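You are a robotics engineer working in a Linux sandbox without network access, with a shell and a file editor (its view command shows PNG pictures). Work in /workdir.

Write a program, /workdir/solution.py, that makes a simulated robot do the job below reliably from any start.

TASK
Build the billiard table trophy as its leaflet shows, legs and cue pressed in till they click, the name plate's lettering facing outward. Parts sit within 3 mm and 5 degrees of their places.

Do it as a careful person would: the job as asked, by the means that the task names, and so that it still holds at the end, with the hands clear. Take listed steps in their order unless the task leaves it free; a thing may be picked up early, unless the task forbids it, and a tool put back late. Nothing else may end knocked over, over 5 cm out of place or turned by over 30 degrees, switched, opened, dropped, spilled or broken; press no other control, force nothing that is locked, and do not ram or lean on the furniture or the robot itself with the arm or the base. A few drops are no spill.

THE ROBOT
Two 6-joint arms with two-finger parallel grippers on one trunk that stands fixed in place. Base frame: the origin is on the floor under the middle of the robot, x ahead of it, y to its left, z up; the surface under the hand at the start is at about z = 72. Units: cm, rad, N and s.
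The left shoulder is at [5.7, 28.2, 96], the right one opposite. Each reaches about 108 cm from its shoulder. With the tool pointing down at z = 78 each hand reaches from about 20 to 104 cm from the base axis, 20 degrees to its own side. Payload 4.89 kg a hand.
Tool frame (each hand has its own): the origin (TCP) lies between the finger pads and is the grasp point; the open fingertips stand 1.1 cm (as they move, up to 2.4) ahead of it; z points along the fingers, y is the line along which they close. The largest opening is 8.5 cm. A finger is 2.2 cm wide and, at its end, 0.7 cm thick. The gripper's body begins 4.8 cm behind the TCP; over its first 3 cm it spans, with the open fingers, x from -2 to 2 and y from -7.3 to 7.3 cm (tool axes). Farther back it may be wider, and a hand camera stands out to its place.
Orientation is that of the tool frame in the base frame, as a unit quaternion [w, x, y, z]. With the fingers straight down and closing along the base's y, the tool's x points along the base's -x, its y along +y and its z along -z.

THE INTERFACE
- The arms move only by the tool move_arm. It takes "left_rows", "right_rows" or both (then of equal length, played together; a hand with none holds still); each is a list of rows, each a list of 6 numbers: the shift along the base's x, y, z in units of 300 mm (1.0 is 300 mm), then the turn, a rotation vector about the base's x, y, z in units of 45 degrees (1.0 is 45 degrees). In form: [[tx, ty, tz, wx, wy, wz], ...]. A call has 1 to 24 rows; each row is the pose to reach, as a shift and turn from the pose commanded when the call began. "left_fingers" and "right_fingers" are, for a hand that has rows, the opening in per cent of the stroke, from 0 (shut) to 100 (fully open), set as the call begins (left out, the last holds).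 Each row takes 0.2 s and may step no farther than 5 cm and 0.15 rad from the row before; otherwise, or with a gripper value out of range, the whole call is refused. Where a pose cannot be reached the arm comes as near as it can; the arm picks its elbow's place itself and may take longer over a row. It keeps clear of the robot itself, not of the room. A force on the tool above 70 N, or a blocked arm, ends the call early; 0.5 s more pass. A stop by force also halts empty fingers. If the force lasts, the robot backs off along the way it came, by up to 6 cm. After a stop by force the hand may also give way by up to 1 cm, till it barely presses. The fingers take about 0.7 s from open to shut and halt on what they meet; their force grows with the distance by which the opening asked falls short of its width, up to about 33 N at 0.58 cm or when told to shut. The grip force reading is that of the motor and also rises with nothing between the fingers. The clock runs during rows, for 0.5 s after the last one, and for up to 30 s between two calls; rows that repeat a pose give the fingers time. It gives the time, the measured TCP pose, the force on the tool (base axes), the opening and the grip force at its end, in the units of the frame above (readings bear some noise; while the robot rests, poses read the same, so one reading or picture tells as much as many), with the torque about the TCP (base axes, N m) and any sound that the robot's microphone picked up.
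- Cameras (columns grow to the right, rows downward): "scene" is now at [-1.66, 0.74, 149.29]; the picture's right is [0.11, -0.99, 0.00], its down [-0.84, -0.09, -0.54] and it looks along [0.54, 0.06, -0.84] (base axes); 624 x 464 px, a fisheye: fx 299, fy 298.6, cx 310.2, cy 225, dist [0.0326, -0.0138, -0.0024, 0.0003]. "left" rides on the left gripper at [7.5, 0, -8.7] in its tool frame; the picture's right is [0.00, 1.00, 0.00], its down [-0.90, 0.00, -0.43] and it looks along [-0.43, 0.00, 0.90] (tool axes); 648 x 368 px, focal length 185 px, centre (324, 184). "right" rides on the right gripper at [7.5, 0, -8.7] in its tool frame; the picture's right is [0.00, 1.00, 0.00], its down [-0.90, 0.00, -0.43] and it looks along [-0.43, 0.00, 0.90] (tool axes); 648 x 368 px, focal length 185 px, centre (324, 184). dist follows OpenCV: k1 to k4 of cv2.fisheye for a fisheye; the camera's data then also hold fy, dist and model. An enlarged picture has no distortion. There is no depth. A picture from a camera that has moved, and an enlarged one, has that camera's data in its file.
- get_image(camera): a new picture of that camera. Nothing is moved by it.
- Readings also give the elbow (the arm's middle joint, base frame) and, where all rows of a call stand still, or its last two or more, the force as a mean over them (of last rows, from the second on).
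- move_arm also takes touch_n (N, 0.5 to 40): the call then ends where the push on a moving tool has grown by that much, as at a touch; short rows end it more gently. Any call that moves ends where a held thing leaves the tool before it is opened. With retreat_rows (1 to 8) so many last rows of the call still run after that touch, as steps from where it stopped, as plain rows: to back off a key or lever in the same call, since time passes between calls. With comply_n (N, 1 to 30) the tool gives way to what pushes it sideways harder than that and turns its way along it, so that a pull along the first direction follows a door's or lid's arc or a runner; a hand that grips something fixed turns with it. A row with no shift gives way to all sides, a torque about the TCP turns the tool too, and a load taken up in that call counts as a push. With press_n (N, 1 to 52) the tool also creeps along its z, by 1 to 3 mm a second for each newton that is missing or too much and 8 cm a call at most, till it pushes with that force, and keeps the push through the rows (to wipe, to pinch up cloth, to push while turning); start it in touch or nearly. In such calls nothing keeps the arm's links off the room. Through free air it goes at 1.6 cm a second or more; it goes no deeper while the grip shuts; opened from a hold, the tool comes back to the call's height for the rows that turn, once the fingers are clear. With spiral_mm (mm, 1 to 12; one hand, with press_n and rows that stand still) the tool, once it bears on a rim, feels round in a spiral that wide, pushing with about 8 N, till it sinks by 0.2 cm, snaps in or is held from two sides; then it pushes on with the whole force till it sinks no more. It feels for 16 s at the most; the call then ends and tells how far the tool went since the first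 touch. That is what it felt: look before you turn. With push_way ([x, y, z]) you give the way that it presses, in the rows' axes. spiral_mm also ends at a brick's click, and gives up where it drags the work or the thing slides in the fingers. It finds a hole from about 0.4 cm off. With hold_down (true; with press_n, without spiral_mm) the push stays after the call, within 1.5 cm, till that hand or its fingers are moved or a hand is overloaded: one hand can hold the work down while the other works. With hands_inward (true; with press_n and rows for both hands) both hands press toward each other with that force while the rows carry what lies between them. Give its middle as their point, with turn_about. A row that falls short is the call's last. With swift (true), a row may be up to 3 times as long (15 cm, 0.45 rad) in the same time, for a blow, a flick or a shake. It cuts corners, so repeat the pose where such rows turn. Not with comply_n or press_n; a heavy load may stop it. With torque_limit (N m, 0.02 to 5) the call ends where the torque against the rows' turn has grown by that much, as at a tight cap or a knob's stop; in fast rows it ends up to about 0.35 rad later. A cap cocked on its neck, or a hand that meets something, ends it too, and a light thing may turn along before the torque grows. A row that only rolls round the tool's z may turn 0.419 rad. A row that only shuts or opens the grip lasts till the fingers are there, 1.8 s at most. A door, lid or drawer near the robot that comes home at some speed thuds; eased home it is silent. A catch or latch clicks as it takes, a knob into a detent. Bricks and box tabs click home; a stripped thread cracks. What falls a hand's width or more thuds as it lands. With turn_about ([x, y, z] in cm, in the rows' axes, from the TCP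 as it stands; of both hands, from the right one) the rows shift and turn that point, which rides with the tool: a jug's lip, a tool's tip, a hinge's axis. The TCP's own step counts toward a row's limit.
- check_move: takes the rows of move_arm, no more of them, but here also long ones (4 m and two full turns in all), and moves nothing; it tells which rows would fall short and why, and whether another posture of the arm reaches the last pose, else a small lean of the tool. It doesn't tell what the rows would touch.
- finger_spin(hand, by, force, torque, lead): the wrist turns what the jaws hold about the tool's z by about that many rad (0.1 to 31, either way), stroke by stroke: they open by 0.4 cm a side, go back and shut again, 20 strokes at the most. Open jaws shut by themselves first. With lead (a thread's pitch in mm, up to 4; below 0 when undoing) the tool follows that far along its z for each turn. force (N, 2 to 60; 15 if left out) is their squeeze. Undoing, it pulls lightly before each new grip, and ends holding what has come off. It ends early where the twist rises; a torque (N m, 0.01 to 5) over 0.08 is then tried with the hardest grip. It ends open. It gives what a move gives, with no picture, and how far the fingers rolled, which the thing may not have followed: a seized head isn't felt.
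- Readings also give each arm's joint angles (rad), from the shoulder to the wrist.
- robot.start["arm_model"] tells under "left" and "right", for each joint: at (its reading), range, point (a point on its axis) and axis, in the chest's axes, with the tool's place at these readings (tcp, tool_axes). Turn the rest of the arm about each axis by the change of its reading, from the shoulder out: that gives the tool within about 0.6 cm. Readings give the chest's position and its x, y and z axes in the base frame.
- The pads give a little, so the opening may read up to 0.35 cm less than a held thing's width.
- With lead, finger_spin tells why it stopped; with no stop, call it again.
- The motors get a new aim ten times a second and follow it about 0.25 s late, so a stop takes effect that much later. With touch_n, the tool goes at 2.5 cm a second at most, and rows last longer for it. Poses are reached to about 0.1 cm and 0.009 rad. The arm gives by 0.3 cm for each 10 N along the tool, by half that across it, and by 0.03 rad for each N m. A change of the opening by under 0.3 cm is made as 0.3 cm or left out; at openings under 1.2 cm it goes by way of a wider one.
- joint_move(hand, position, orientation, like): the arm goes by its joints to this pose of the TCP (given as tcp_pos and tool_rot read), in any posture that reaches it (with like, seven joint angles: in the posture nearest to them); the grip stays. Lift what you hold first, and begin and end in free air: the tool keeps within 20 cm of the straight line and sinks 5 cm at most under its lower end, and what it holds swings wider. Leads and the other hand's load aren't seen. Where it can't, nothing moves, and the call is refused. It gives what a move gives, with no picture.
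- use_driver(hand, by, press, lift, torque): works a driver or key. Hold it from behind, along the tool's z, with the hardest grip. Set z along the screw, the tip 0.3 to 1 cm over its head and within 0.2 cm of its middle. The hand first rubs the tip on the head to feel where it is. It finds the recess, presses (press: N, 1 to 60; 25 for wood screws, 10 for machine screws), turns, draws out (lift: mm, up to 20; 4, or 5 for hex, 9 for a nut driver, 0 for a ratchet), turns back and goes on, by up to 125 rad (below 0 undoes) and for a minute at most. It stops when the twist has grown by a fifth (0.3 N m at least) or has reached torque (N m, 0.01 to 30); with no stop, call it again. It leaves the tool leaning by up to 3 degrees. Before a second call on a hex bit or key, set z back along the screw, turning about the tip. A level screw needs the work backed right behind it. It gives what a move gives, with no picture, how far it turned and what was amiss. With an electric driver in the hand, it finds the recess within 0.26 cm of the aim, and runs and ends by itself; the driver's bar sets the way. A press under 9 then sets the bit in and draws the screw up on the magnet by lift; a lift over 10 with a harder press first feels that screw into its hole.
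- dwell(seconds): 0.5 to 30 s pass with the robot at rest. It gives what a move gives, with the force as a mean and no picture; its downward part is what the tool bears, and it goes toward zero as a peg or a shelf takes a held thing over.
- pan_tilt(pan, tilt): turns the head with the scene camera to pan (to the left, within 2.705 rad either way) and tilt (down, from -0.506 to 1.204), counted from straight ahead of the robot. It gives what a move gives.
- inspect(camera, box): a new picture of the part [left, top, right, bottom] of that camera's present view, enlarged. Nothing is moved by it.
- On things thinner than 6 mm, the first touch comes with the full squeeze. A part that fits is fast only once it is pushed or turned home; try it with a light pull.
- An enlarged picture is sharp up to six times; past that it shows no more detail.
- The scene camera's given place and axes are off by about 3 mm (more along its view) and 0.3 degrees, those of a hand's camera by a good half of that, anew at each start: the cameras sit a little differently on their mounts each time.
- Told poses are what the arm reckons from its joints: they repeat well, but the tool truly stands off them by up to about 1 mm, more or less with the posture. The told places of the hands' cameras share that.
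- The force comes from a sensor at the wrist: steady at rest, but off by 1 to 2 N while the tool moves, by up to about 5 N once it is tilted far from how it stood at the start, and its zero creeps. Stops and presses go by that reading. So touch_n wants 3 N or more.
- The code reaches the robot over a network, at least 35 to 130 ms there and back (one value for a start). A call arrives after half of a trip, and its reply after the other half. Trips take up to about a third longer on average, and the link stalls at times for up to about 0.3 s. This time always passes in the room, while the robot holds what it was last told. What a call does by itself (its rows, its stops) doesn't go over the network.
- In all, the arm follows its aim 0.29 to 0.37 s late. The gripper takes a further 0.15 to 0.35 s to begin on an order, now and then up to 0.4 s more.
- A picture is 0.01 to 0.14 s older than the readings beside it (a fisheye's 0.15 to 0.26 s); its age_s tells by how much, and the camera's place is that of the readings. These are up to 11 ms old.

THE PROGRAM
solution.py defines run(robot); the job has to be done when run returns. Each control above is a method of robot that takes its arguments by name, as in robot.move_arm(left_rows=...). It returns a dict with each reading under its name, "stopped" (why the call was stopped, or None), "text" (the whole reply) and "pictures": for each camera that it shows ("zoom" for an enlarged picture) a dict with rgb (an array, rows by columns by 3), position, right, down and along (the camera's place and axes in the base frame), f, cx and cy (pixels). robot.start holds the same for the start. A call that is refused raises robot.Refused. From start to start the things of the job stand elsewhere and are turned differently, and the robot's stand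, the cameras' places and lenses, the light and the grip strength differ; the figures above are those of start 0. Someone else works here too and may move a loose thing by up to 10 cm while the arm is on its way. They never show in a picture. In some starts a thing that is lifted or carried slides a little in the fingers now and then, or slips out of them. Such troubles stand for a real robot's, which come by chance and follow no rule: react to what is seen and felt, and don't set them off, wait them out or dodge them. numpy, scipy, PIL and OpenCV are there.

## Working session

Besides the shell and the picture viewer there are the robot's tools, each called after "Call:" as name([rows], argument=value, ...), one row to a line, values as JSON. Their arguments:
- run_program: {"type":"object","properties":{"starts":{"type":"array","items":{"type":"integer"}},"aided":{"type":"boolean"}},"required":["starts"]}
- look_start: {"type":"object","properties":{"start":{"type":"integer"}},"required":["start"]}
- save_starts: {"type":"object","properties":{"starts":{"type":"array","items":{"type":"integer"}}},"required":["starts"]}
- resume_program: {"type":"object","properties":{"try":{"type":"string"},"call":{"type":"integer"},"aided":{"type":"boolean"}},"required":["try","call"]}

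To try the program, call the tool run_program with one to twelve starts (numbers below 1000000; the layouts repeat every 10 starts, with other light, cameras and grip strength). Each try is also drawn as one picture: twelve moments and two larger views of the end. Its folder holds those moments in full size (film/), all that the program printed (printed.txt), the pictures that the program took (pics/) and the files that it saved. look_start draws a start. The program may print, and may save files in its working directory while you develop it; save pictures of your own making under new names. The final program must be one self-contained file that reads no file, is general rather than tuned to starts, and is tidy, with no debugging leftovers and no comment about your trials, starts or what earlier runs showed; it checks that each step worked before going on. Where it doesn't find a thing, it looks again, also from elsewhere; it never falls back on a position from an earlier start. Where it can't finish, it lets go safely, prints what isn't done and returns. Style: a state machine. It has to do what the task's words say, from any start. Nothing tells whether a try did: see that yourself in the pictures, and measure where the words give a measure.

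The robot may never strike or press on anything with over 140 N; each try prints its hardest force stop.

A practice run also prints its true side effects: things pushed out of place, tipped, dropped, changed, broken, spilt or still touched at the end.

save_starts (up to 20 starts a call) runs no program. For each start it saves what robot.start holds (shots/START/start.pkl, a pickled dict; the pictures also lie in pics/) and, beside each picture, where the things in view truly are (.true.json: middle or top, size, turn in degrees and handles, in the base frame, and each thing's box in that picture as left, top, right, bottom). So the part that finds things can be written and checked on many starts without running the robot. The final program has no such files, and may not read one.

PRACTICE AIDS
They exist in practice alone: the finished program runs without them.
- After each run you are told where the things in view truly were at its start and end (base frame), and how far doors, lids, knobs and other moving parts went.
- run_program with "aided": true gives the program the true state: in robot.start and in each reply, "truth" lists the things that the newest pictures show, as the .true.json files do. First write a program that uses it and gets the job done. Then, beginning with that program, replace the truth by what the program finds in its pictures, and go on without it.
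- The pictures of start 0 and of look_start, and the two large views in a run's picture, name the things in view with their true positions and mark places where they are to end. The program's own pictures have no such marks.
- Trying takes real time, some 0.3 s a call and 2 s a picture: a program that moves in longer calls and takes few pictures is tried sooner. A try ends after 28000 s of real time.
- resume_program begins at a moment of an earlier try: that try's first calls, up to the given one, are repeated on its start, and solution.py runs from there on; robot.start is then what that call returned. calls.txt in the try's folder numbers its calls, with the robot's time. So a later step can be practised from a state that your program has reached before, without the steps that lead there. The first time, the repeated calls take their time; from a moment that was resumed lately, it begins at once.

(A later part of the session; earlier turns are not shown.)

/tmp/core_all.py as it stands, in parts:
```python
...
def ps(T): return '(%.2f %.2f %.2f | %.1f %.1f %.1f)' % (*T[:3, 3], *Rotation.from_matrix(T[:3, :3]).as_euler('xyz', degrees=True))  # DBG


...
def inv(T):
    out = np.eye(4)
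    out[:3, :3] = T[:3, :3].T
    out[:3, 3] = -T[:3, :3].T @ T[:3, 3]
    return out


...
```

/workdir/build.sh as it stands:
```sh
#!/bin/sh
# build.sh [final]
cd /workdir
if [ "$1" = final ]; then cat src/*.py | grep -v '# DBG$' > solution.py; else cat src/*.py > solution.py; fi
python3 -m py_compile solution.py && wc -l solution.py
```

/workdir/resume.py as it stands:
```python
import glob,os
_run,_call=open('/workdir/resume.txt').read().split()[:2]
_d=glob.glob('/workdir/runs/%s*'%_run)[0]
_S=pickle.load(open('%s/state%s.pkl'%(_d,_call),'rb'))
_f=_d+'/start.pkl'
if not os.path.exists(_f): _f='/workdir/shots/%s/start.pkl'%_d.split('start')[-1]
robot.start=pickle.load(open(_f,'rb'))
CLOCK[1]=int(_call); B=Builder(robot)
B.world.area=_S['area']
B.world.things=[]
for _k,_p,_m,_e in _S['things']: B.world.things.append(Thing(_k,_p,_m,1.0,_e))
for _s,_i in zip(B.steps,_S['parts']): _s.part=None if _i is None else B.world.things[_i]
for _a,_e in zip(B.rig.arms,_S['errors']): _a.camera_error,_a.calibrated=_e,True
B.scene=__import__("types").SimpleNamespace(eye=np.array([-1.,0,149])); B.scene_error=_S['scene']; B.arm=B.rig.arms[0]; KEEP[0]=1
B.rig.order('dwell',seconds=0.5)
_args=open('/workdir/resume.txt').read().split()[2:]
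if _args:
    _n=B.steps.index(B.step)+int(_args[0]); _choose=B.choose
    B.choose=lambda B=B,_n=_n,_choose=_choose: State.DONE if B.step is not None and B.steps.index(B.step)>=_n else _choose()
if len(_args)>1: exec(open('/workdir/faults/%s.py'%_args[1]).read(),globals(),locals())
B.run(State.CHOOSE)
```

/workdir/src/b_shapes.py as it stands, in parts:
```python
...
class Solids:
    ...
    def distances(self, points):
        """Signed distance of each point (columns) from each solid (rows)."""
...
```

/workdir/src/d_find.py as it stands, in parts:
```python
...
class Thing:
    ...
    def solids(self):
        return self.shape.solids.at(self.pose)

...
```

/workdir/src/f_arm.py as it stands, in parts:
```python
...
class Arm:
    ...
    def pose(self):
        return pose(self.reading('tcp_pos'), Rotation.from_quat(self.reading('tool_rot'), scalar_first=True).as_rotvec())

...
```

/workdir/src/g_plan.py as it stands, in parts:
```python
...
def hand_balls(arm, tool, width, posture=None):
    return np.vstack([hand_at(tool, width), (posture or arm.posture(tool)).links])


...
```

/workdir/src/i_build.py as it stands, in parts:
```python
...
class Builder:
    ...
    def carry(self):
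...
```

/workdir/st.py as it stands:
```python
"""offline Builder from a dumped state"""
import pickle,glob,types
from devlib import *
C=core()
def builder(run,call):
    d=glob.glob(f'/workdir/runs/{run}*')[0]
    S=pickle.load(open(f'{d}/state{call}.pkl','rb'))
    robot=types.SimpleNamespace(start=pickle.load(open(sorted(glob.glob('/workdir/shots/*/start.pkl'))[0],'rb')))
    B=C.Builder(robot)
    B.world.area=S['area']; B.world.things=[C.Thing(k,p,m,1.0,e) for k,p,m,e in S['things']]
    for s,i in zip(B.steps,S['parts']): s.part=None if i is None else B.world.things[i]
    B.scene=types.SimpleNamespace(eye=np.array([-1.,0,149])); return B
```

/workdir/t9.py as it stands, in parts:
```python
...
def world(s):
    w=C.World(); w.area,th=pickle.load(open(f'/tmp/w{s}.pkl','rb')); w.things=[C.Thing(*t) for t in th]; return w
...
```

```bash
cd /workdir && sed -n 130,360p src/g_plan.py; cat > t34.py <<'EOF'
import st,numpy as np
C=st.C
B=st.builder('027_start40',109)
from scipy.spatial.transform import Rotation as R
T=C.pose((96.13,38.62,74.82),R.from_euler('xyz',[180,-38,84.1],degrees=True).as_rotvec())
print(C.ps(T))
arm=B.rig.arms[0]
balls=C.hand_balls(arm,T,3.17)
for t in B.world.things:
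    d=t.solids.distances(balls[:,:3]).min(0)-balls[:,3]
    if d.min()<4: print(t.kind,C.ps(t.pose),d.min().round(2),balls[d.argmin()].round(1),C.carry(C.inv(T),balls[d.argmin(),:3]).round(1))
print((balls[:,2]-balls[:,3]).min())
EOF
python t34.py; grep -n "leaflet" src/b_shapes.py
```

```text
                    pad = pose((0.7 * np.sin(deg(tilt)) + shift, 0, hold.depth - tip))
                    tool = straight @ flat(0, 0, 0, deg(twist)) @ pose(turn=(0, deg(tilt), 0)) @ pose(turn=(deg(lean), 0, 0)) @ pad
                    corners = [(x, y, tip) for x in both(1.1) for y in both(hold.width / 2 + 1.0)]
                    back = pose((0, 0, min(0, (floor + level - (carry(tool, corners) @ up).min()) / (tool[:3, 2] @ up))))
                    if hold.leeway and (abs(pad[0, 3]) > 0.65 or hold.depth + back[2, 3] < 0.25):
                        continue
                    held = inv(straight @ pose(turn=(0, deg(tilt), 0)) @ pad @ back) @ thing.pose
                    cost = hold.cost + side_cost + level_cost + 0.04 * abs(abs(tilt) - 45 * raising)
                    cost += 3 * (thing.kind == 'leg' and abs(unit(carry(inv(held), CAMERA) - thing.shape.middle)[2]) > 0.89)
                    for play, play_cost in ((0.9, 0), (0.45, 0.8)):
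                        opening = min(hold.width + play + 0.05 * abs(twist), STROKE)
                        found.append((cost + play_cost, tool @ back, opening, hold.width, held))
    return sorted(found, key=lambda grip: grip[0])


def variants(kind, goal, held):
    """The poses of the part that all count as the goal."""
    if kind in BALLS:
        ways = product(yaw_of(goal) + np.arange(8) * deg(45), deg([0, -20, 20]), (0, -0.25, 0.25))
        tools = [oriented(goal[:3, 3], yaw) @ pose((0, beside, 0), (0, tilt, 0)) for yaw, tilt, beside in ways]
        return [tool @ pose(turn=turn_of(held)) for tool in tools]
    turns = np.arange(24) * deg(15) if kind in TURNED else (0, np.pi) if kind in TWO_WAYS else (0,)
    return [goal @ flat(0, 0, 0, turn) for turn in turns]


def best_place(arm, kind, held, width, goals, obstacles):
    """The best way to set the held part down at one of the goals, or None."""
    options = []
    for goal in goals:
        for variant in variants(kind, goal, held):
            tool = variant @ inv(held)
            if -tool[2, 2] > np.cos(deg(62)) and abs(tool[2, 1]) < 0.2:
                postures = [arm.posture(raised(tool, height)) for height in (0, 5)]
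                if all(posture.reached for posture in postures):
                    cost = max(map(strain, postures)) + 0.15 * abs(postures[0].spin) + 1.5 * (1 + tool[2, 2])
                    options.append((cost + np.linalg.norm(variant[:3, 3] - goal[:3, 3]), variant, tool))
    best, opening = None, released(width)
    for cost, variant, tool in sorted(options, key=lambda option: option[0]):
        if best and best.cost <= cost:
            break
        thin = 'slate' in kind or kind == 'plate' and variant[2, 2] < 0.7
        for drop in (0.25, 0.4, 0.55, 0.7) if kind in BALLS else (0, 0.2, 0.4, 0.6) if thin else (0,):
            room = obstacles.clearance(hand_balls(arm, raised(tool, drop), opening))
            if room > 0.1:
                beside = obstacles.only(obstacles.bounds[1][:, 2] > hand_balls(arm, raised(tool, drop), width)[:, 2].min())
                room = min(beside.clearance(hand_balls(arm, raised(tool, drop + rise), opening)) for rise in (0, 2, 4))
                points = carry(raised(variant, 2.0), SHAPES[kind].points[::8])
                unseen = hidden_share(points, carry(raised(tool, 2.0), CAMERA), obstacles)
                total = cost + 2 * drop + tightness(room) + 6 * unseen
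                if room > 0.1 and (best is None or total < best.cost):
                    best = Place(variant, drop, total, held)
                break
    return best


def covered(thing, others):
    """Whether one of the others lies on the thing."""
    solids = solids_of(others)
    solids = solids.only(solids.bounds[1][:, 2] > thing.points[:, 2].min() + 0.35)
    return thing.kind not in IN_HOLDER and solids.clearance(Shape.rows(thing.points + 0.9 * Z, [0])) < -0.25


def hidden_share(points, eye, obstacles):
    return obstacles.near(points[0], 16).hide(points, eye).mean()


def best_pick(arms, thing, goals, obstacles, limit=np.inf):
    """The best way to take the part so that it can be set down at one of the goals, or None."""
    least = -0.3 if thing.hemmed else 0.03 if thing.exact else -0.2
    beside = obstacles.only(obstacles.bounds[1][:, 2] > thing.points[:, 2].min() + 0.35)
    best, places = None, {}
    for cost, tool, opening, width, held in grips(thing):
        for arm in arms:
            blame = sum(max(0, 1 - change_between(tool, miss) / 5) for miss in arm.misses)
            pick = Pick(arm, thing, tool, opening, width, held, cost + 4 * blame + 0.02 * abs(tool[1, 3] - 25 * arm.side))
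            if pick.cost >= limit or blame > 1.2:
                continue
            way = [pick.backed(distance) for distance in (0, 2, 4.5)]
            postures = [arm.posture(T) for T in way]
            pick.cost += max(map(strain, postures))
            if pick.cost >= limit or not all(posture.reached for posture in postures):
                continue
            hand = hand_balls(arm, tool, opening, postures[0])
            if obstacles.clearance(hand, 0.5) < least:
                continue
            blocking = beside.only(beside.bounds[1][:, 2] > hand[:, 2].min())
            room = min(blocking.clearance(hand_balls(arm, T, opening, posture), 0.6) for T, posture in zip(way, postures))
            pick.cost += tightness(room) + 3 * hidden_share(thing.points[::8], carry(way[1], CAMERA), beside)
            if room < least or pick.cost >= limit:
                continue
            key = (arm, width, *held_key(thing.kind, held))
            if key not in places:
                places[key] = best_place(arm, thing.kind, held, width, goals, obstacles)
            if places[key] and pick.cost + places[key].cost < limit:
                pick.cost += places[key].cost
                best, limit = pick, pick.cost
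    return best


def best_handover(giver, thing, held, goals, obstacles):
    """The pose in which a toppled part is held out, and the other hand's pick, a quarter turn nearer to upright."""
    taker, kind, quarter = giver.other, thing.kind, np.pi / 2
    roll = quarter * np.round(np.arctan2(-held[2, 1], -held[2, 2]) / quarter)
    righted = Thing(kind, raised(resting(kind, (roll - np.sign(roll) * quarter, 0, 0)), BENCH_Z))
    halfway = pose(turn=(roll - np.sign(roll) * quarter / 2, 0, 0)) @ pose(-thing.shape.middle)
    places = product((8, 13, 20, 28), (50, 42, 58), (0, -12, 12), deg([0, 180, -30, 150, 30, 210]))
    poses = [flat(x, y, BENCH_Z + height, yaw) @ halfway for height, x, y, yaw in places]

    def suits(arm, tool, width):
        posture = arm.posture(tool)
        return (tool[1, 2] * arm.side < -0.3 and posture.reached and strain(posture) < 0.5
                and obstacles.clearance(hand_balls(arm, tool, width, posture)) > 1.5)

    poses = [T for T in poses if suits(giver, T @ inv(held), giver.width)
             and obstacles.clearance(Shape.rows(Thing(kind, T).points, [0]), 4) > 3]
    giving = hand_solids(halfway @ inv(held), released(giver.width))
    for cost, tool, opening, width, taken in grips(righted):
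        pick = Pick(taker, thing, halfway @ inv(taken), opening, width, taken, cost)
        sees_face = kind != 'plate' or righted.toppled or carry(inv(taken), CAMERA)[1] < 0
        if (np.allclose(tool @ taken, righted.pose) and sees_face
                and all(giving.clearance(hand_at(pick.backed(distance), opening)) > 0.4 for distance in (0, 2, 4.5))
                and (righted.toppled or best_place(taker, kind, taken, width, goals, obstacles))):
            for T in poses:
                if suits(taker, T @ inv(taken), opening):
                    return T @ inv(held), pick
    return None


def strokes(arms, thing, beside, area):
    """For each way in which the part can be pushed: its yaw, and for each cm of it how hemmed in the part is there."""
    def hemmed(shift):
        middle = thing.middle + shift
        above = np.array([(*middle + height * Z, radius) for height, radius in ((7, 5.5), (13, 8))])
        stretch = min(arm.posture(oriented(middle + 2 * Z, 0)).stretch for arm in arms)
        return 0.3 * max(0, stretch - 77) - beside.clearance(above, 3.0)

    walls = [yaw_of(T) for T in beside.near(thing.middle, thing.shape.size + 2).poses] + list(deg([0, 30, 60]))
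    for yaw in np.add.outer(np.unique(np.round(np.mod(walls, np.pi / 2), 2)), np.arange(4) * np.pi / 2).ravel():
        rooms, costs = [], []
        for shift in np.arange(17)[:, None] * flat(0, 0, 0, yaw)[:3, 0]:
            rooms.append(beside.clearance(Shape.rows(thing.points + shift, [0]), 3.0))
            if rooms[-1] < min(rooms[0], 0) - 0.15 or np.any(((thing.points + shift)[:, :2] < area[0] + 4) & (shift[:2] < 0)):
                break
            costs.append(hemmed(shift) - rooms[-1] + 0.1 * len(costs))
        yield yaw, np.array(costs) - costs[0]


def best_nudge(arms, thing, obstacles, area):
    """The best way to push a hemmed-in part along to where there is room round it, or None."""
    floor, fingers, best = thing.points[:, 2].min(), hand_shapes(0.0)[0].points, None
    limit = 1.0 if thing.hemmed else -0.2
    beside = obstacles.only(obstacles.bounds[1][:, 2] > floor + 0.35)
    ways = sorted(strokes(arms, thing, beside, area), key=lambda way: way[1].min())
    for (yaw, costs), tilt, spin, side, arm in product(ways, (0, -20, 20, -38, 38), np.arange(8) * deg(45), (0, -0.7, 0.7), arms):
        cost = 0.02 * abs(tilt) + 0.3 * abs(np.sin(2 * spin)) + 0.1 * abs(side)
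        if costs.min() + cost >= limit:
            continue
        way, across = flat(0, 0, 0, yaw)[:3, :2].T
        tool = oriented(thing.middle + side * across, yaw + spin) @ pose(turn=(0, deg(tilt), 0)) @ pose(-tip_ahead(0.0) * Z)
        tool = raised(tool, floor + 0.3 - carry(tool, fingers)[:, 2].min())
        if not arm.posture(tool).reached:
            continue
        while thing.solids.clearance(Shape.rows(carry(tool, fingers), [0])) < -0.1:
            tool = shifted(tool, -0.3 * way)
        tips = carry(tool, fingers[fingers[:, 2] > tip_ahead(0.0) - 1])
        cost += 0.5 * max(0, (tips @ way).max() - (thing.points @ way).min())       # beside the part, the fingers wedge it
        while thing.solids.clearance(Shape.rows(carry(tool, fingers), [0])) < 0.35:
            tool = shifted(tool, -0.3 * way)
        path = [raised(tool, 5), raised(tool, 2.5)] + [shifted(tool, length * way) for length in range(costs.argmin() + 1)]
        free = list(takewhile(lambda T: arm.posture(T).reached and beside.clearance(hand_balls(arm, T, 0.0), 0.3) > 0.15, path))
        if len(free) > 4:
            length = 2 + costs[2:len(free) - 2].argmin()
            if costs[length] + cost < limit:
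                best = Pick(arm, thing, tool, 0.0, 0.0, np.eye(4), costs[length] + cost, (length + 0.3) * way)
                limit = best.cost
    return best


def held_key(kind, held):
    """What tells one way of holding from another, leaving out turns that the part does not show."""
    return np.round(held[:3, 3:] if kind in BALLS else held[:3, 2:] if kind in TURNED else held[:3], 1).ravel()


def within_reach(arm, T):
    """The pose, drawn toward the shoulder as far as is needed."""
    for _ in range(40):
        if arm.posture(T).stretch < UPPER_ARM + FOREARM - 1.5:
            break
        T = shifted(T, unit((arm.shoulder - T[:3, 3]) * [1, 1, 0]))
    return T


def room_for(arm, T, load, obstacles):
    """The room round the arm and its load (balls in the tool's frame); over the bench, some is kept for things not known."""
    posture = arm.posture(T)
    balls = np.vstack([np.column_stack([carry(T, load[:, :3]), load[:, 3]]), posture.links])
    return obstacles.clearance(balls), (balls[:, 2] - balls[:, 3]).min() - BENCH_Z - 2.4, 20 * (UPPER_ARM + FOREARM - 0.3 - posture.stretch)


def route(arm, start, goal, load, obstacles):
    """Corners of a low, free path for the arm and its load, and what room it lacks."""
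    def room(T):
        return min(room_for(arm, T, load, obstacles))

    def lack(corners, worst):
        most = 0.0
        for A, B in zip([start] + corners, corners):
            for T in arm.between(A, B, 2.0, 0.2):
                wanted = min([1.8] + [free - 0.15 + 0.25 * change_between(T, end) for end, free in ends])
                most = max(most, wanted - room(T))
                if most >= worst:
                    return most
        return most

    ends = [(start, room(start)), (goal, room(goal))]
    low, best = min(start[2, 3], goal[2, 3]), ([goal], np.inf)
    for rise, pull in sorted(product(range(0, 33, 3), (0, 10, 22)), key=lambda way: way[0] + 0.8 * way[1]):
        up, over = (within_reach(arm, raised(T, low + rise - T[2, 3])) if T[2, 3] < low + rise - 0.5 else None for T in (start, goal))
        corners = [up, over, goal]
        if pull:
            way = arm.between(start if up is None else up, goal if over is None else over, 2.0)
            corners.insert(1, shifted(way[len(way) // 2], -pull * X))
        corners = [corner for corner in corners if corner is not None]
        lacking = lack(corners, best[1])
        if lacking < best[1]:
            best = corners, lacking
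        if lacking <= 0:
            break
    return best


(96.13 38.62 74.82 | 180.0 -38.0 84.1)
holder (73.33 33.74 72.14 | 0.7 0.3 -90.1) 3.81 [89.6 37.1 77.   0.2] [-0.4 -6.3 -3. ]
leaflet (95.67 9.27 71.90 | 0.1 -0.1 -90.7) 0.76 [99.3 30.1 79.9  0.2] [-3.3  4.  -9. ]
leg (97.65 44.13 73.08 | -0.1 89.0 -96.3) -0.44 [97.8 39.5 73.   0. ] [-0.3  1.6  2.1]
cue (85.21 38.80 72.91 | 0.4 0.4 -90.1) 1.1 [85.4 39.  93.5  5.2] [ 10.9 -10.7 -15.2]
72.28615362998698
327:    'leaflet': Shape(1.0).box(both(21), (0, 0.3), (0, 29.7), PALE, pose((0, 0, 0.2), (-deg(30), 0, 0))).done(),
```

```bash
cd /workdir && awk '/CHOOSE front rail/{f=1} f{print} /CHOOSE white ball/{if(f)exit}' runs/027_start34/log.txt | cut -c1-220 | head -120
```

```text
474 754.6 == CHOOSE front rail
474 754.6   pick right long rail (48.61 -14.07 74.69 | -180.0 -0.1 -161.7) cost 0.51
474 754.6 == APPROACH 
477 758.2   near long rail (48.63 -14.19 72.01 | -0.0 0.2 18.2) merit 0.93 moved [-0.04  0.07  0.02] free 0.93 [-0.   -0.01  0.01]
477 758.2   pick (48.57 -14.00 74.70 | -180.0 -0.2 -161.8) cost 0.51 open 3.06 None
477 758.2 == GRASP 
484 767.7   there 0.92 0.85 [-0.   -0.    0.01]
485 769.1   down (0.01 -0.05 -0.03 | -0.0 -0.3 0.0) width 2.20 2.16 27.80 [0.5, -0.1, 0.3]
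486 771.3 == CARRY 
487 771.3   held 0 [0.91 0.91 0.91] (0.00 -0.02 0.01 | 0.3 0.0 0.1)
487 771.3   place (71.49 -0.44 83.86 | 179.9 -0.1 91.2) drop 0 cost 0.29
488 773.4     HEARD thud
488 773.4     STOP stopped in row 7 (right hand): the held thing left the tool; the commanded pose is now the measured one
488 773.4 !! it moved in the fingers
488 773.4 == RECOVER 
490 776.7 !! slipped out of the fingers
490 776.7 == SEARCH 
490 776.7   vantage [ 49.42 -13.58  72.  ] right (51.32 -12.95 86.00 | -180.0 0.0 -161.7)
500 778.1   found long rail (47.95 -12.45 73.35 | 179.9 0.2 -1.1) 0.66
500 778.1 == CHOOSE front rail
500 778.1 == STUDY 
504 791.8   studied 0.89 0.87
504 791.8   rested (47.92 -12.48 73.40 | -179.9 -0.0 -1.1) 0.87
504 791.8   study long rail (47.92 -12.48 73.40 | -179.9 -0.0 -1.1) 0.87 moved [-0.02 -0.03  0.04] 0.00
504 791.8 == CHOOSE front rail
504 791.8   pick right long rail (51.91 -12.76 74.68 | 179.9 0.0 178.9) cost 0.29
504 791.8 !! the long rail has to be moved first
504 791.8 == APPROACH 
507 800.6   near long rail (47.98 -12.47 73.39 | -180.0 0.1 -1.1) merit 0.81 moved [ 0.06  0.01 -0.01] free 0.82 [ 0.03 -0.   -0.  ]
507 800.6   pick (51.97 -12.74 74.69 | 180.0 -0.1 178.9) cost 0.29 open 3.06 None
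507 800.6 == GRASP 
514 810.0   there 0.84 0.86 [0.04 0.01 0.03]
515 811.6   down (-0.05 -0.01 -0.00 | -0.1 -0.1 -0.0) width 2.20 2.16 27.90 [0.0, 0.2, 0.1]
516 813.7 == TURN_OVER 
517 813.7   held 0 [0.78 0.78 0.83] (0.02 -0.03 0.06 | -0.7 0.5 0.4)
517 813.7   handover (54.05 -1.42 81.50 | 135.7 0.6 179.9) (-4.00 1.14 1.14 | -135.0 0.0 -180.0) 0.00
519 816.9   held 0 [0.87 0.87 0.87] (-0.01 0.02 -0.04 | -0.2 -0.0 -0.3)
526 829.8   there 0.75 0.58 [ 0.    0.11 -0.11]
527 831.2   down (0.06 0.01 -0.01 | 0.2 0.2 -0.1) width 1.40 1.40 27.70 [0.2, 1.4, 0.7]
530 839.8 == SET_ASIDE 
534 850.2 == SEARCH 
534 850.2   vantage [49.   -1.66 72.  ] right (50.73 -0.65 86.00 | -180.0 0.0 -149.9)
545 860.3   found long rail (48.50 -2.09 73.15 | -90.0 0.1 -45.1) 0.64
545 860.3 == CHOOSE front rail
545 860.3 == STUDY 
549 873.0   studied 0.66 0.65
549 873.0   rested (48.49 -2.12 73.23 | -90.0 0.2 -45.1) 0.66
549 873.0   study long rail (48.49 -2.12 73.23 | -90.0 0.2 -45.1) 0.66 moved [-0.01 -0.03  0.08] 0.00
549 873.0 == CHOOSE front rail
549 873.0   pick right long rail (51.81 -4.46 74.71 | -180.0 -0.2 134.9) cost 0.45
549 873.0 !! the long rail has to be moved first
549 873.0 == APPROACH 
552 879.9   near long rail (48.50 -2.12 73.21 | -90.0 0.2 -45.0) merit 0.89 moved [ 0.01  0.01 -0.02] free 0.89 [ 0.01  0.01 -0.01]
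552 879.9   pick (51.82 -4.45 74.71 | 180.0 -0.2 135.0) cost 0.45 open 2.30 None
552 879.9 == GRASP 
559 889.3   there 0.70 0.76 [-0.05 -0.03  0.01]
560 890.9   down (0.02 -0.06 0.05 | 0.2 -0.2 -0.2) width 1.40 1.40 28.10 [-0.3, -0.8, 0.0]
561 893.0 == TURN_OVER 
562 893.0   held 0 [0.86 0.86 0.87] (-0.03 -0.07 -0.01 | 1.1 0.0 0.3)
562 893.0   handover (53.94 -1.15 81.19 | 133.9 0.3 -179.8) (0.00 1.40 1.40 | -135.0 0.0 -180.0) 0.00
564 896.8   held 0 [0.75 0.74 0.75] (-0.01 0.04 0.02 | -0.6 -0.1 -0.1)
571 909.7   there 0.73 0.71 [-0.11  0.03  0.06]
572 911.1   down (0.04 -0.03 0.00 | 0.5 0.0 -0.0) width 2.20 2.16 28.20 [-0.1, 0.7, 1.7]
575 919.9 == CARRY 
576 919.9   held 0 [0.83 0.83 0.83] (0.10 0.06 -0.05 | 0.2 -0.1 -0.0)
576 919.9   place (71.41 -0.52 83.75 | -180.0 -0.3 91.1) drop 0 cost 0.17
578 926.5 == ALIGN 
579 926.5   held 0 [0.85 0.85 0.85] (0.04 -0.07 0.02 | -0.2 0.3 -0.1)
580 926.5   work q 0.90 moved (-0.14 -0.04 -0.05 | 0.0 -0.1 0.1)
585 933.4   aligned [ 0.02 -0.04  1.13  0.07 -0.04  1.17]
585 933.4 == INSERT 
586 935.9   insert 4.00 left 0.06 [ 0.03  0.06  0.06 -0.04  0.06 -0.  ] [0.0, 0.4, 0.8]
587 935.9   held 0 [0.82 0.82 0.83] (-0.03 -0.01 0.01 | 0.0 -0.2 -0.0)
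588 935.9   work q 0.84 moved (0.03 -0.03 -0.01 | 0.0 0.0 0.0)
588 935.9   gauged [ 0.06  0.06  0.03 -0.02  0.06  0.02]
588 935.9 == RELEASE 
590 940.2 == CHECK 
593 942.0   work q 0.86 moved (-0.02 0.02 0.00 | 0.0 -0.0 -0.0)
593 942.0   placed (-0.05 -0.01 -0.02 | -1.0 0.3 -0.3) merit 0.91 [ 0.04  0.05  0.02 -0.04  0.05 -0.06]
593 942.0 == CHOOSE white ball
```

```bash
cd /workdir && for s in 31 34 25 26 27 28 29 32 33 40; do echo "== $s"; grep -h "STOP\|HEARD" runs/027_start$s/log.txt | grep -v snap | cut -c1-160; grep -h " route " runs/027_start$s/log.txt | cut -c1-140; grep -h "placed" runs/027_start$s/log.txt | tail -2 | cut -c1-160;  grep -h "lettering" runs/027_start$s/log.txt | cut -c1-100 | tr '\n' ';'; echo; done
```

```text
== 31
607 942.5   route 3 top 109.47 lack 0.77 (60.71 -5.49 87.20 | -179.8 -0.4 147.7)
636 989.0   route 4 top 84.29 lack 0.51 (61.04 5.01 80.29 | 179.1 12.2 177.4)
625 973.0   placed (-0.03 -0.04 -0.12 | -0.5 -0.2 0.0) merit 0.74 [-0.04  0.03 -0.12]
653 1012.2   placed (-0.00 -0.04 -0.08 | -0.2 -0.2 -0.2) merit 0.74 [-0.03  0.01 -0.09 -0.05  0.01 -0.07]
629 978.6   lettering (2.5, 3.5) 0.17;653 1012.2   lettering (2.5, 3.5) 0.19;
== 34
488 773.4     HEARD thud
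488 773.4     STOP stopped in row 7 (right hand): the held thing left the tool; the commanded pose is now the measured one
210 356.9   route 3 top 97.59 lack 1.81 (94.86 30.29 79.59 | -171.0 -30.0 -118.1)
221 376.9   route 3 top 101.83 lack 1.67 (69.59 -6.06 82.38 | -177.0 59.3 151.5)
682 1083.3   route 3 top 115.38 lack 0.58 (68.25 -10.87 87.18 | 179.0 -0.2 166.0)
702 1119.6   placed (0.01 -0.01 -0.01 | -0.2 -0.1 -0.0) merit 0.78 [-0.01 -0.01 -0.01]
733 1164.6   placed (0.01 -0.01 -0.08 | -2.6 0.1 0.1) merit 0.73 [-0.01 -0.01 -0.07  0.   -0.01 -0.08]
706 1125.2   lettering (2.5, 3.5) 0.17;733 1164.6   lettering (2.5, 3.5) 0.20;
== 25
546 857.5   placed (-0.01 -0.06 -0.10 | -0.4 -0.1 0.0) merit 0.69 [-0.06  0.01 -0.1 ]
572 894.3   placed (-0.03 -0.01 -0.08 | -3.2 -0.0 -0.1) merit 0.78 [-0.01  0.03 -0.08 -0.02  0.03 -0.08]
550 863.0   lettering (2.5, 3.5) 0.14;572 894.3   lettering (2.5, 3.5) 0.19;
== 26
634 1031.9   placed (0.01 -0.03 0.12 | -0.2 -0.3 0.0) merit 0.78 [-0.03 -0.01  0.12]
663 1073.3   placed (0.05 -0.05 -0.08 | -0.3 -0.2 -0.1) merit 0.72 [-0.04 -0.05 -0.09 -0.05 -0.05 -0.07]
638 1037.6   lettering (2.5, 3.5) 0.18;663 1073.3   lettering (2.5, 3.5) 0.20;
== 27
153 309.4   route 3 top 87.98 lack 0.94 (91.73 22.45 78.98 | -178.8 -36.0 -99.4)
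162 328.7   route 3 top 92.13 lack 0.99 (46.47 21.34 77.50 | -179.0 -6.0 179.9)
648 1104.7   route 4 top 88.50 lack 0.54 (62.10 -15.73 87.21 | 179.7 -0.3 165.3)
668 1136.2   placed (-0.02 -0.07 0.03 | 0.1 -0.3 -0.0) merit 0.81 [-0.07  0.02  0.03]
693 1175.5   placed (0.01 -0.01 -0.12 | 1.8 -0.1 -0.0) merit 0.79 [-0.01 -0.01 -0.12 -0.01 -0.01 -0.11]
672 1142.0   lettering (2.5, 3.5) 0.19;693 1175.5   lettering (2.5, 3.5) 0.19;
== 28
740 1148.5   route 4 top 88.66 lack 0.52 (62.17 -5.82 87.32 | 179.5 -1.4 165.2)
758 1177.4   placed (-0.03 -0.09 -0.01 | 0.3 -0.3 -0.0) merit 0.80 [-0.09  0.03 -0.  ]
785 1219.2   placed (-0.02 0.01 -0.12 | 0.3 -0.1 -0.4) merit 0.76 [ 0.03  0.02 -0.12 -0.01  0.02 -0.11]
762 1183.1   lettering (2.5, 3.5) 0.18;785 1219.2   lettering (2.5, 3.5) 0.19;
== 29
233 388.9     STOP stopped in row 5 (right hand): the held thing left the tool; the commanded pose is now the measured one
318 508.9     STOP stopped in row 4 (left hand): the held thing left the tool; the commanded pose is now the measured one
377 598.5     STOP stopped in row 6 (left hand): the held thing left the tool; the commanded pose is now the measured one
668 1034.3   placed (-0.02 -0.09 0.19 | -0.3 -0.2 0.0) merit 0.66 [-0.09  0.02  0.19]
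696 1072.8   placed (-0.01 0.02 -0.08 | -0.1 0.0 0.1) merit 0.69 [ 0.01  0.01 -0.08  0.02  0.01 -0.08]
672 1039.5   lettering (2.5, 3.5) 0.16;696 1072.8   lettering (2.5, 3.5) 0.18;
== 32
586 906.8   placed (-0.03 -0.00 -0.41 | -0.4 0.4 -0.0) merit 0.66 [-0.    0.03 -0.41]
616 949.1   placed (-0.01 -0.01 -0.11 | -2.9 0.0 0.1) merit 0.82 [-0.01  0.01 -0.11 -0.    0.01 -0.12]
590 912.2   lettering (2.5, 3.5) 0.15;616 949.1   lettering (2.5, 3.5) 0.20;
== 33
277 445.3     STOP stopped in row 21 (right hand): the held thing left the tool; the commanded pose is now the measured one
419 642.5     STOP stopped in row 7 (right hand): the held thing left the tool; the commanded pose is now the measured one
660 993.6   route 4 top 88.34 lack 0.52 (61.92 -5.67 87.23 | -179.6 0.3 150.1)
681 1026.6   placed (0.01 0.01 -0.33 | -0.7 0.6 -0.0) merit 0.69 [ 0.01 -0.01 -0.33]
709 1067.0   placed (0.01 -0.05 -0.06 | -0.2 0.1 -0.1) merit 0.71 [-0.04 -0.01 -0.05 -0.05 -0.01 -0.06]
685 1032.0   lettering (2.5, 3.5) 0.17;709 1067.0   lettering (2.5, 3.5) 0.19;
== 40
565 895.9   route 4 top 88.66 lack 0.53 (63.41 0.15 87.33 | -178.7 -0.3 167.1)
599 946.1   route 3 top 108.10 lack 0.51 (63.10 10.45 80.12 | 179.4 12.1 -178.5)
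585 926.7   placed (0.00 -0.06 0.05 | -0.5 -0.0 0.0) merit 0.72 [-0.06 -0.    0.05]
616 970.8   placed (0.03 -0.04 -0.06 | -0.3 0.0 0.1) merit 0.73 [-0.05 -0.03 -0.06 -0.03 -0.03 -0.06]
589 932.2   lettering (2.5, 3.5) 0.17;616 970.8   lettering (2.5, 3.5) 0.18;
```

```bash
cd /workdir && for d in runs/0*; do grep -h "slipped out\|slid in" $d/printed.txt 2>/dev/null | sed "s|^|$(basename $d) |"; done | cut -c1-100; ls faults; cat faults/drop.py
```

```text
010_start0 front left leg: slipped out of the fingers
016_start0 right slate: slipped out of the fingers
016_start1 rear left leg: slipped out of the fingers
016_start2 rear beam: slipped out of the fingers
016_start2 right slate: slipped out of the fingers
016_start2 rear rail: slipped out of the fingers
017_start8 front beam: slipped out of the fingers
020_start13 rear right leg: slipped out of the fingers
020_start15 name plate: it has slid in the fingers
020_start17 rear right leg: slipped out of the fingers
020_start17 rear right leg: slipped out of the fingers
020_start17 middle slate: slipped out of the fingers
021_start21 front right leg: slipped out of the fingers
021_start21 front beam: slipped out of the fingers
021_start23 right slate: slipped out of the fingers
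021_start23 middle slate: slipped out of the fingers
021_start23 front rail: slipped out of the fingers
021_start23 name plate: slipped out of the fingers
023_start30 left rail: slipped out of the fingers
023_start30 right rail: slipped out of the fingers
023_start30 rear rail: slipped out of the fingers
023_start30 front rail: slipped out of the fingers
023_start30 white ball: slipped out of the fingers
023_start30 red ball: slipped out of the fingers
023_start30 cue: slipped out of the fingers
024_start30 rear rail: slipped out of the fingers
024_start30 rear rail: it has slid in the fingers
024_start30 front rail: slipped out of the fingers
024_start30 cue: slipped out of the fingers
024_start30 name plate: slipped out of the fingers
025_start30 name plate: slipped out of the fingers
025_start30 name plate: slipped out of the fingers
025_start30 name plate: slipped out of the fingers
027_start29 front left leg: it has slid in the fingers
027_start29 front beam: slipped out of the fingers
027_start29 right slate: slipped out of the fingers
027_start29 middle slate: slipped out of the fingers
027_start33 left slate: slipped out of the fingers
027_start33 left rail: slipped out of the fingers
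027_start34 front rail: slipped out of the fingers
drop.py
drop2.py
fallen.py
shift.py
# practice only: lets go of parts in awkward poses.  _args[2:] = stepname,x,y,z,yaw,roll,pitch ...  (x,y in the plinth's frame if P is put before x)
def _install(B,specs):
    queue=[s.split(',') for s in specs]
    def wrap(name):
        real=getattr(B,name)
        def state():
            q=next((q for q in queue if q[0]==B.step.name.replace(' ','_')),None)
            if q is None: return real()
            queue.remove(q); arm,part=B.arm,B.part
            rel=q[1].startswith('P'); x,y,z,yaw,roll,pitch=[float(v.lstrip('P')) for v in q[1:]]
            now=arm.pose@B.pick.held
            ways=[]
            for flip in (0,np.pi):
                R=flat(0,0,0,deg(yaw)+flip-yaw_of(now))@pose(turn=turn_of(now))
                T=pose(turn=deg(pitch)*R[:3,:3]@Y*(abs(R[2,1])<.7)+deg(pitch)*R[:3,:3]@Z*(abs(R[2,1])>=.7))@R@pose(turn=(deg(roll),0,0))@pose(-part.shape.middle)
                P=carry(B.plinth.pose,(x,y,0)) if rel else np.array([x,y,0])
                T=pose((P[0],P[1],BENCH_Z+z))@T
                ways.append(T@inv(B.pick.held))
            tool=min(ways,key=lambda T:abs(arm.posture(T).spin)+max(0,arm.posture(T).stretch-78))
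            B.travel(arm,tool); note('  FAULT',q,arm.pose@B.pick.held)
            arm.grip(min(arm.width+2.5,STROKE))
        setattr(B,name,state)
    wrap('carry'); wrap('turn_over')
_install(B,_args[2:])
```

```bash
cd /workdir && sed -n 235,337p src/b_shapes.py; cat src/a_head.py
```

```text
def plinth_shape():
    shape = Shape(0.4).box(both(12), both(8.2), (0, PLINTH_TOP), PALE)
    for x, y in LEG_HOLES + [CUE_HOLE]:
        shape.spot(x, y, PLINTH_TOP, 0.6, PALE)
    return shape.slot(SLOT_Y, PLINTH_TOP, 4.05, 0.19, PALE).done()


def holder_shape():
    shape = Shape(0.4).box(both(7.18), both(13.48), (0, HOLDER_TOP), PALE)
    for x, y in HOLDER_LEG_HOLES + HOLDER_BALL_HOLES:
        shape.spot(x, y, HOLDER_TOP, 0.7, PALE)
    return shape.done()


def leg_shape():
    body = [(1.2, 1.07), (1.56, 1.095), (1.92, 0.835), (2.7, 0.915), (3.65, 1.13), (LEG_SHOULDER, 1.14)]
    shape = Shape(0.2).lathe(0, 0, [(0, 0.455), (0.16, 0.58), (1.2, 0.58)], WOOD).lathe(0, 0, body, WOOD)
    return shape.lathe(0, 0, pin(6.2, LEG_SHOULDER), BRASS).done()


def beam_shape():
    shape = Shape().box(both(8.98), both(0.9), (0, BEAM_TOP), BLACK)
    for side in (-1, 1):
        shape.spot(6.6 * side, 0, BEAM_TOP, 0.36, BLACK).lathe(8.2 * side, 0, pin(3.8, BEAM_TOP), BRASS)
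    return shape.lathe(0, 0, pin(2.35, BEAM_TOP), BRASS).done()


def slate_shape(half_width, pin_x, ball_hole):
    shape = Shape().box(both(half_width), both(5.3), (0, 0.9), BLUE).spot(*ball_hole, 0.9, 0.7, BLUE)
    return shape.spot(pin_x, 4.4, 0.9, 0.36, BLUE).spot(pin_x, -4.4, 0.9, 0.36, BLUE).done()


def rail_shape(lower, upper, half_width, cushion, holes, dots):
    """A rail along x with its cushion toward +y."""
    shape = Shape(0.25).box(both(lower), both(half_width), (0, 0.7), WOOD)
    shape.box(both(upper), both(half_width), (0.7, 1.4), WOOD)
    shape.box(both(cushion), (half_width, half_width + 0.4), (0.35, 1.27), BLUE)
    for x in both(holes):
        shape.spot(x, 0, 1.4 if upper > lower else 0.7, 0.36, WOOD)
    for x in dots:
        shape.spot(x, 0, 1.4, 0.12, WOOD)
    return shape.done()


def cue_shape():
    shape = Shape().lathe(0, 0, [(0, 0.455), (0.16, 0.58), (1.2, 0.58)], BRASS).lathe(0, 0, [(1.2, 0.75), (1.5, 0.75)], BRASS)
    shape.lathe(0, 0, [(1.5, 0.59), (6.75, 0.54)], WINE).lathe(0, 0, [(6.75, 0.54), (13.6, 0.25)], MAPLE)
    return shape.lathe(0, 0, [(13.6, 0.25), (14.1, 0.25)], PALE).lathe(0, 0, [(14.1, 0.24), (14.3, 0.24)], BLUE).done()


def bead_shape(colour):
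    return Shape().lathe(0, 0, [(0, 1.4), (0.45, 1.77), (1.35, 1.77), (1.8, 1.4)], colour).spot(0, 0, 1.8, 0.45, colour).done()


def bar_shape():
    shape = Shape(0.5).box(both(9.47), both(2.89), (0, 1.42), WOOD)
    for x in (-6.1, 0, 6.1):
        shape.spot(x, 0, 1.42, 0.36, WOOD)
    return shape.done()


def abacus_shape():
    shape = Shape(0.6).box(both(12), both(4.5), (0, 0.8), PALE).box(both(9.4), both(2.9), (0.8, 2.2), WOOD)
    for x in (-6.1, 0, 6.1):
        shape.lathe(x, 0, [(2.2, 0.35), (19, 0.35)], BENCH)
    return shape.done()


PLINTH_TOP, HOLDER_TOP, LEG_SHOULDER, BEAM_TOP = 2.6, 1.8, 5.2, 1.6
LEG_HOLES = [(-6.6, 5.8), (6.6, 5.8), (-6.6, -3.0), (6.6, -3.0)]
CUE_HOLE, SLOT_Y = (10.4, -6.2), -6.4
HOLDER_LEG_HOLES = [(-3, -11), (3, -11), (-3, -5), (3, -5)]
HOLDER_BALL_HOLES = [(-5.2, 1), (0, 1), (5.2, 1)]

BALLS = ('white ball', 'red ball', 'yellow ball')
TURNED = ('leg', 'cue')
ONE_WAY_UP = ('beam', 'short rail', 'long rail', 'plate')
SHAPES = {
    'plinth': plinth_shape(),
    'holder': holder_shape(),
    'leg': leg_shape(),
    'beam': beam_shape(),
    'middle slate': slate_shape(2.88, 0, (0, 0)),
    'end slate': slate_shape(2.98, 2.2, (-1.0, -1.4)),
    'short rail': rail_shape(5.29, 3.39, 0.78, 2.99, 4.4, 1.7 * np.arange(-1, 2)),
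    'long rail': rail_shape(7.29, 8.99, 0.88, 6.83, 8.2, 1.8 * np.arange(-3, 4)),
    'white ball': Shape().sphere(1.1, IVORY).done(),
    'red ball': Shape().sphere(1.1, RED).done(),
    'yellow ball': Shape().sphere(1.1, BRASS).done(),
    'plate': Shape(0.25).box(both(3.98), both(0.16), (0, 3.78), BRASS).done(),
    'cue': cue_shape(),
    'leaflet': Shape(1.0).box(both(21), (0, 0.3), (0, 29.7), PALE, pose((0, 0, 0.2), (-deg(30), 0, 0))).done(),
    'score board': Shape(0.6).box(both(9.0), both(2.4), (0, 1.95), PALE).box(both(7.7), both(0.2), (1.95, 16.3), GREEN).done(),
    'abacus': abacus_shape(),
    'bar': bar_shape(),
    'nut': Shape().lathe(0, 0, [(0, 1.39), (1, 1.39)], BRASS).spot(0, 0, 1, 0.35, BRASS).done(),
    'white bead': bead_shape(IVORY),
    'red bead': bead_shape(RED),
    'yellow bead': bead_shape(BRASS),
}


"""Builds the billiard table trophy with two arms.

Lengths are in cm and angles in rad.  A pose is a 4 x 4 matrix.  Every thing on the bench has a
small solid model; the models are found in the pictures by colour and fitted to the edges there,
and the same models tell which grips and paths are free.
"""
from dataclasses import dataclass, field
from enum import Enum, auto
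from functools import cached_property, lru_cache
from itertools import combinations, groupby, product, takewhile

import cv2
import numpy as np
from scipy.ndimage import maximum_filter1d
from scipy.optimize import least_squares, linprog
from scipy.spatial.transform import Rotation

BENCH_Z = 72.0
X, Y, Z = np.eye(3)
deg = np.radians
CLOCK, KEEP = [0, 0], [0]  # DBG
import time, pickle  # DBG
np.set_printoptions(precision=2, suppress=True, linewidth=200)  # DBG
def note(*a): open('log.txt', 'a').write('%3d %5.1f ' % (CLOCK[1], CLOCK[0]) + ' '.join('%.2f' % x if isinstance(x, (float, np.floating)) else ps(x) if getattr(x, 'shape', 0) == (4, 4) else str(x) for x in a) + '\n')  # DBG
def ps(T): return '(%.2f %.2f %.2f | %.1f %.1f %.1f)' % (*T[:3, 3], *Rotation.from_matrix(T[:3, :3]).as_euler('xyz', degrees=True))  # DBG


# ---------------------------------------------------------------------------- poses

def pose(place=(0, 0, 0), turn=(0, 0, 0)):
    """The pose with this place and this rotation vector."""
    T = np.eye(4)
    T[:3, :3] = Rotation.from_rotvec(turn).as_matrix()
    T[:3, 3] = place
    return T


def flat(x, y, z, yaw=0.0):
    return pose((x, y, z), (0, 0, yaw))


def inv(T):
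    out = np.eye(4)
    out[:3, :3] = T[:3, :3].T
    out[:3, 3] = -T[:3, :3].T @ T[:3, 3]
    return out


def carry(T, points):
    return np.asarray(points, float) @ T[:3, :3].T + T[:3, 3]


def turn_of(T):
    return Rotation.from_matrix(T[:3, :3]).as_rotvec()


def yaw_of(T):
    return np.arctan2(T[1, 0], T[0, 0])


def shifted(T, shift):
    return pose(shift) @ T


def raised(T, height):
    return shifted(T, height * Z)


def unit(v):
    v = np.asarray(v, float)
    return v / np.maximum(np.linalg.norm(v, axis=-1, keepdims=True), 1e-9)


def dot(a, b):
    return np.einsum('...k,...k->...', a, b)


def gap_between(A, B):
    """Distance and angle between two poses."""
    return np.linalg.norm(A[:3, 3] - B[:3, 3]), np.linalg.norm(turn_of(A @ inv(B)))


def change_between(A, B):
    """How far two poses differ, as the shift of a point some way out."""
    return np.dot(gap_between(A, B), [1, 8])


def frange(low, high, step):
    """Evenly spread values from low to high, no farther apart than step."""
    return np.linspace(low, high, int(np.ceil(abs(high - low) / step - 1e-9)) + 1)
```

```bash
cd /workdir && rm -f resume.txt && ./build.sh && cp solution.py v/sol_029.py && df -h /workdir | tail -1 && du -sh runs
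```

```text
2457 solution.py
/dev/vda        252G  5.7G   76G   8% /
4.2G	runs
```

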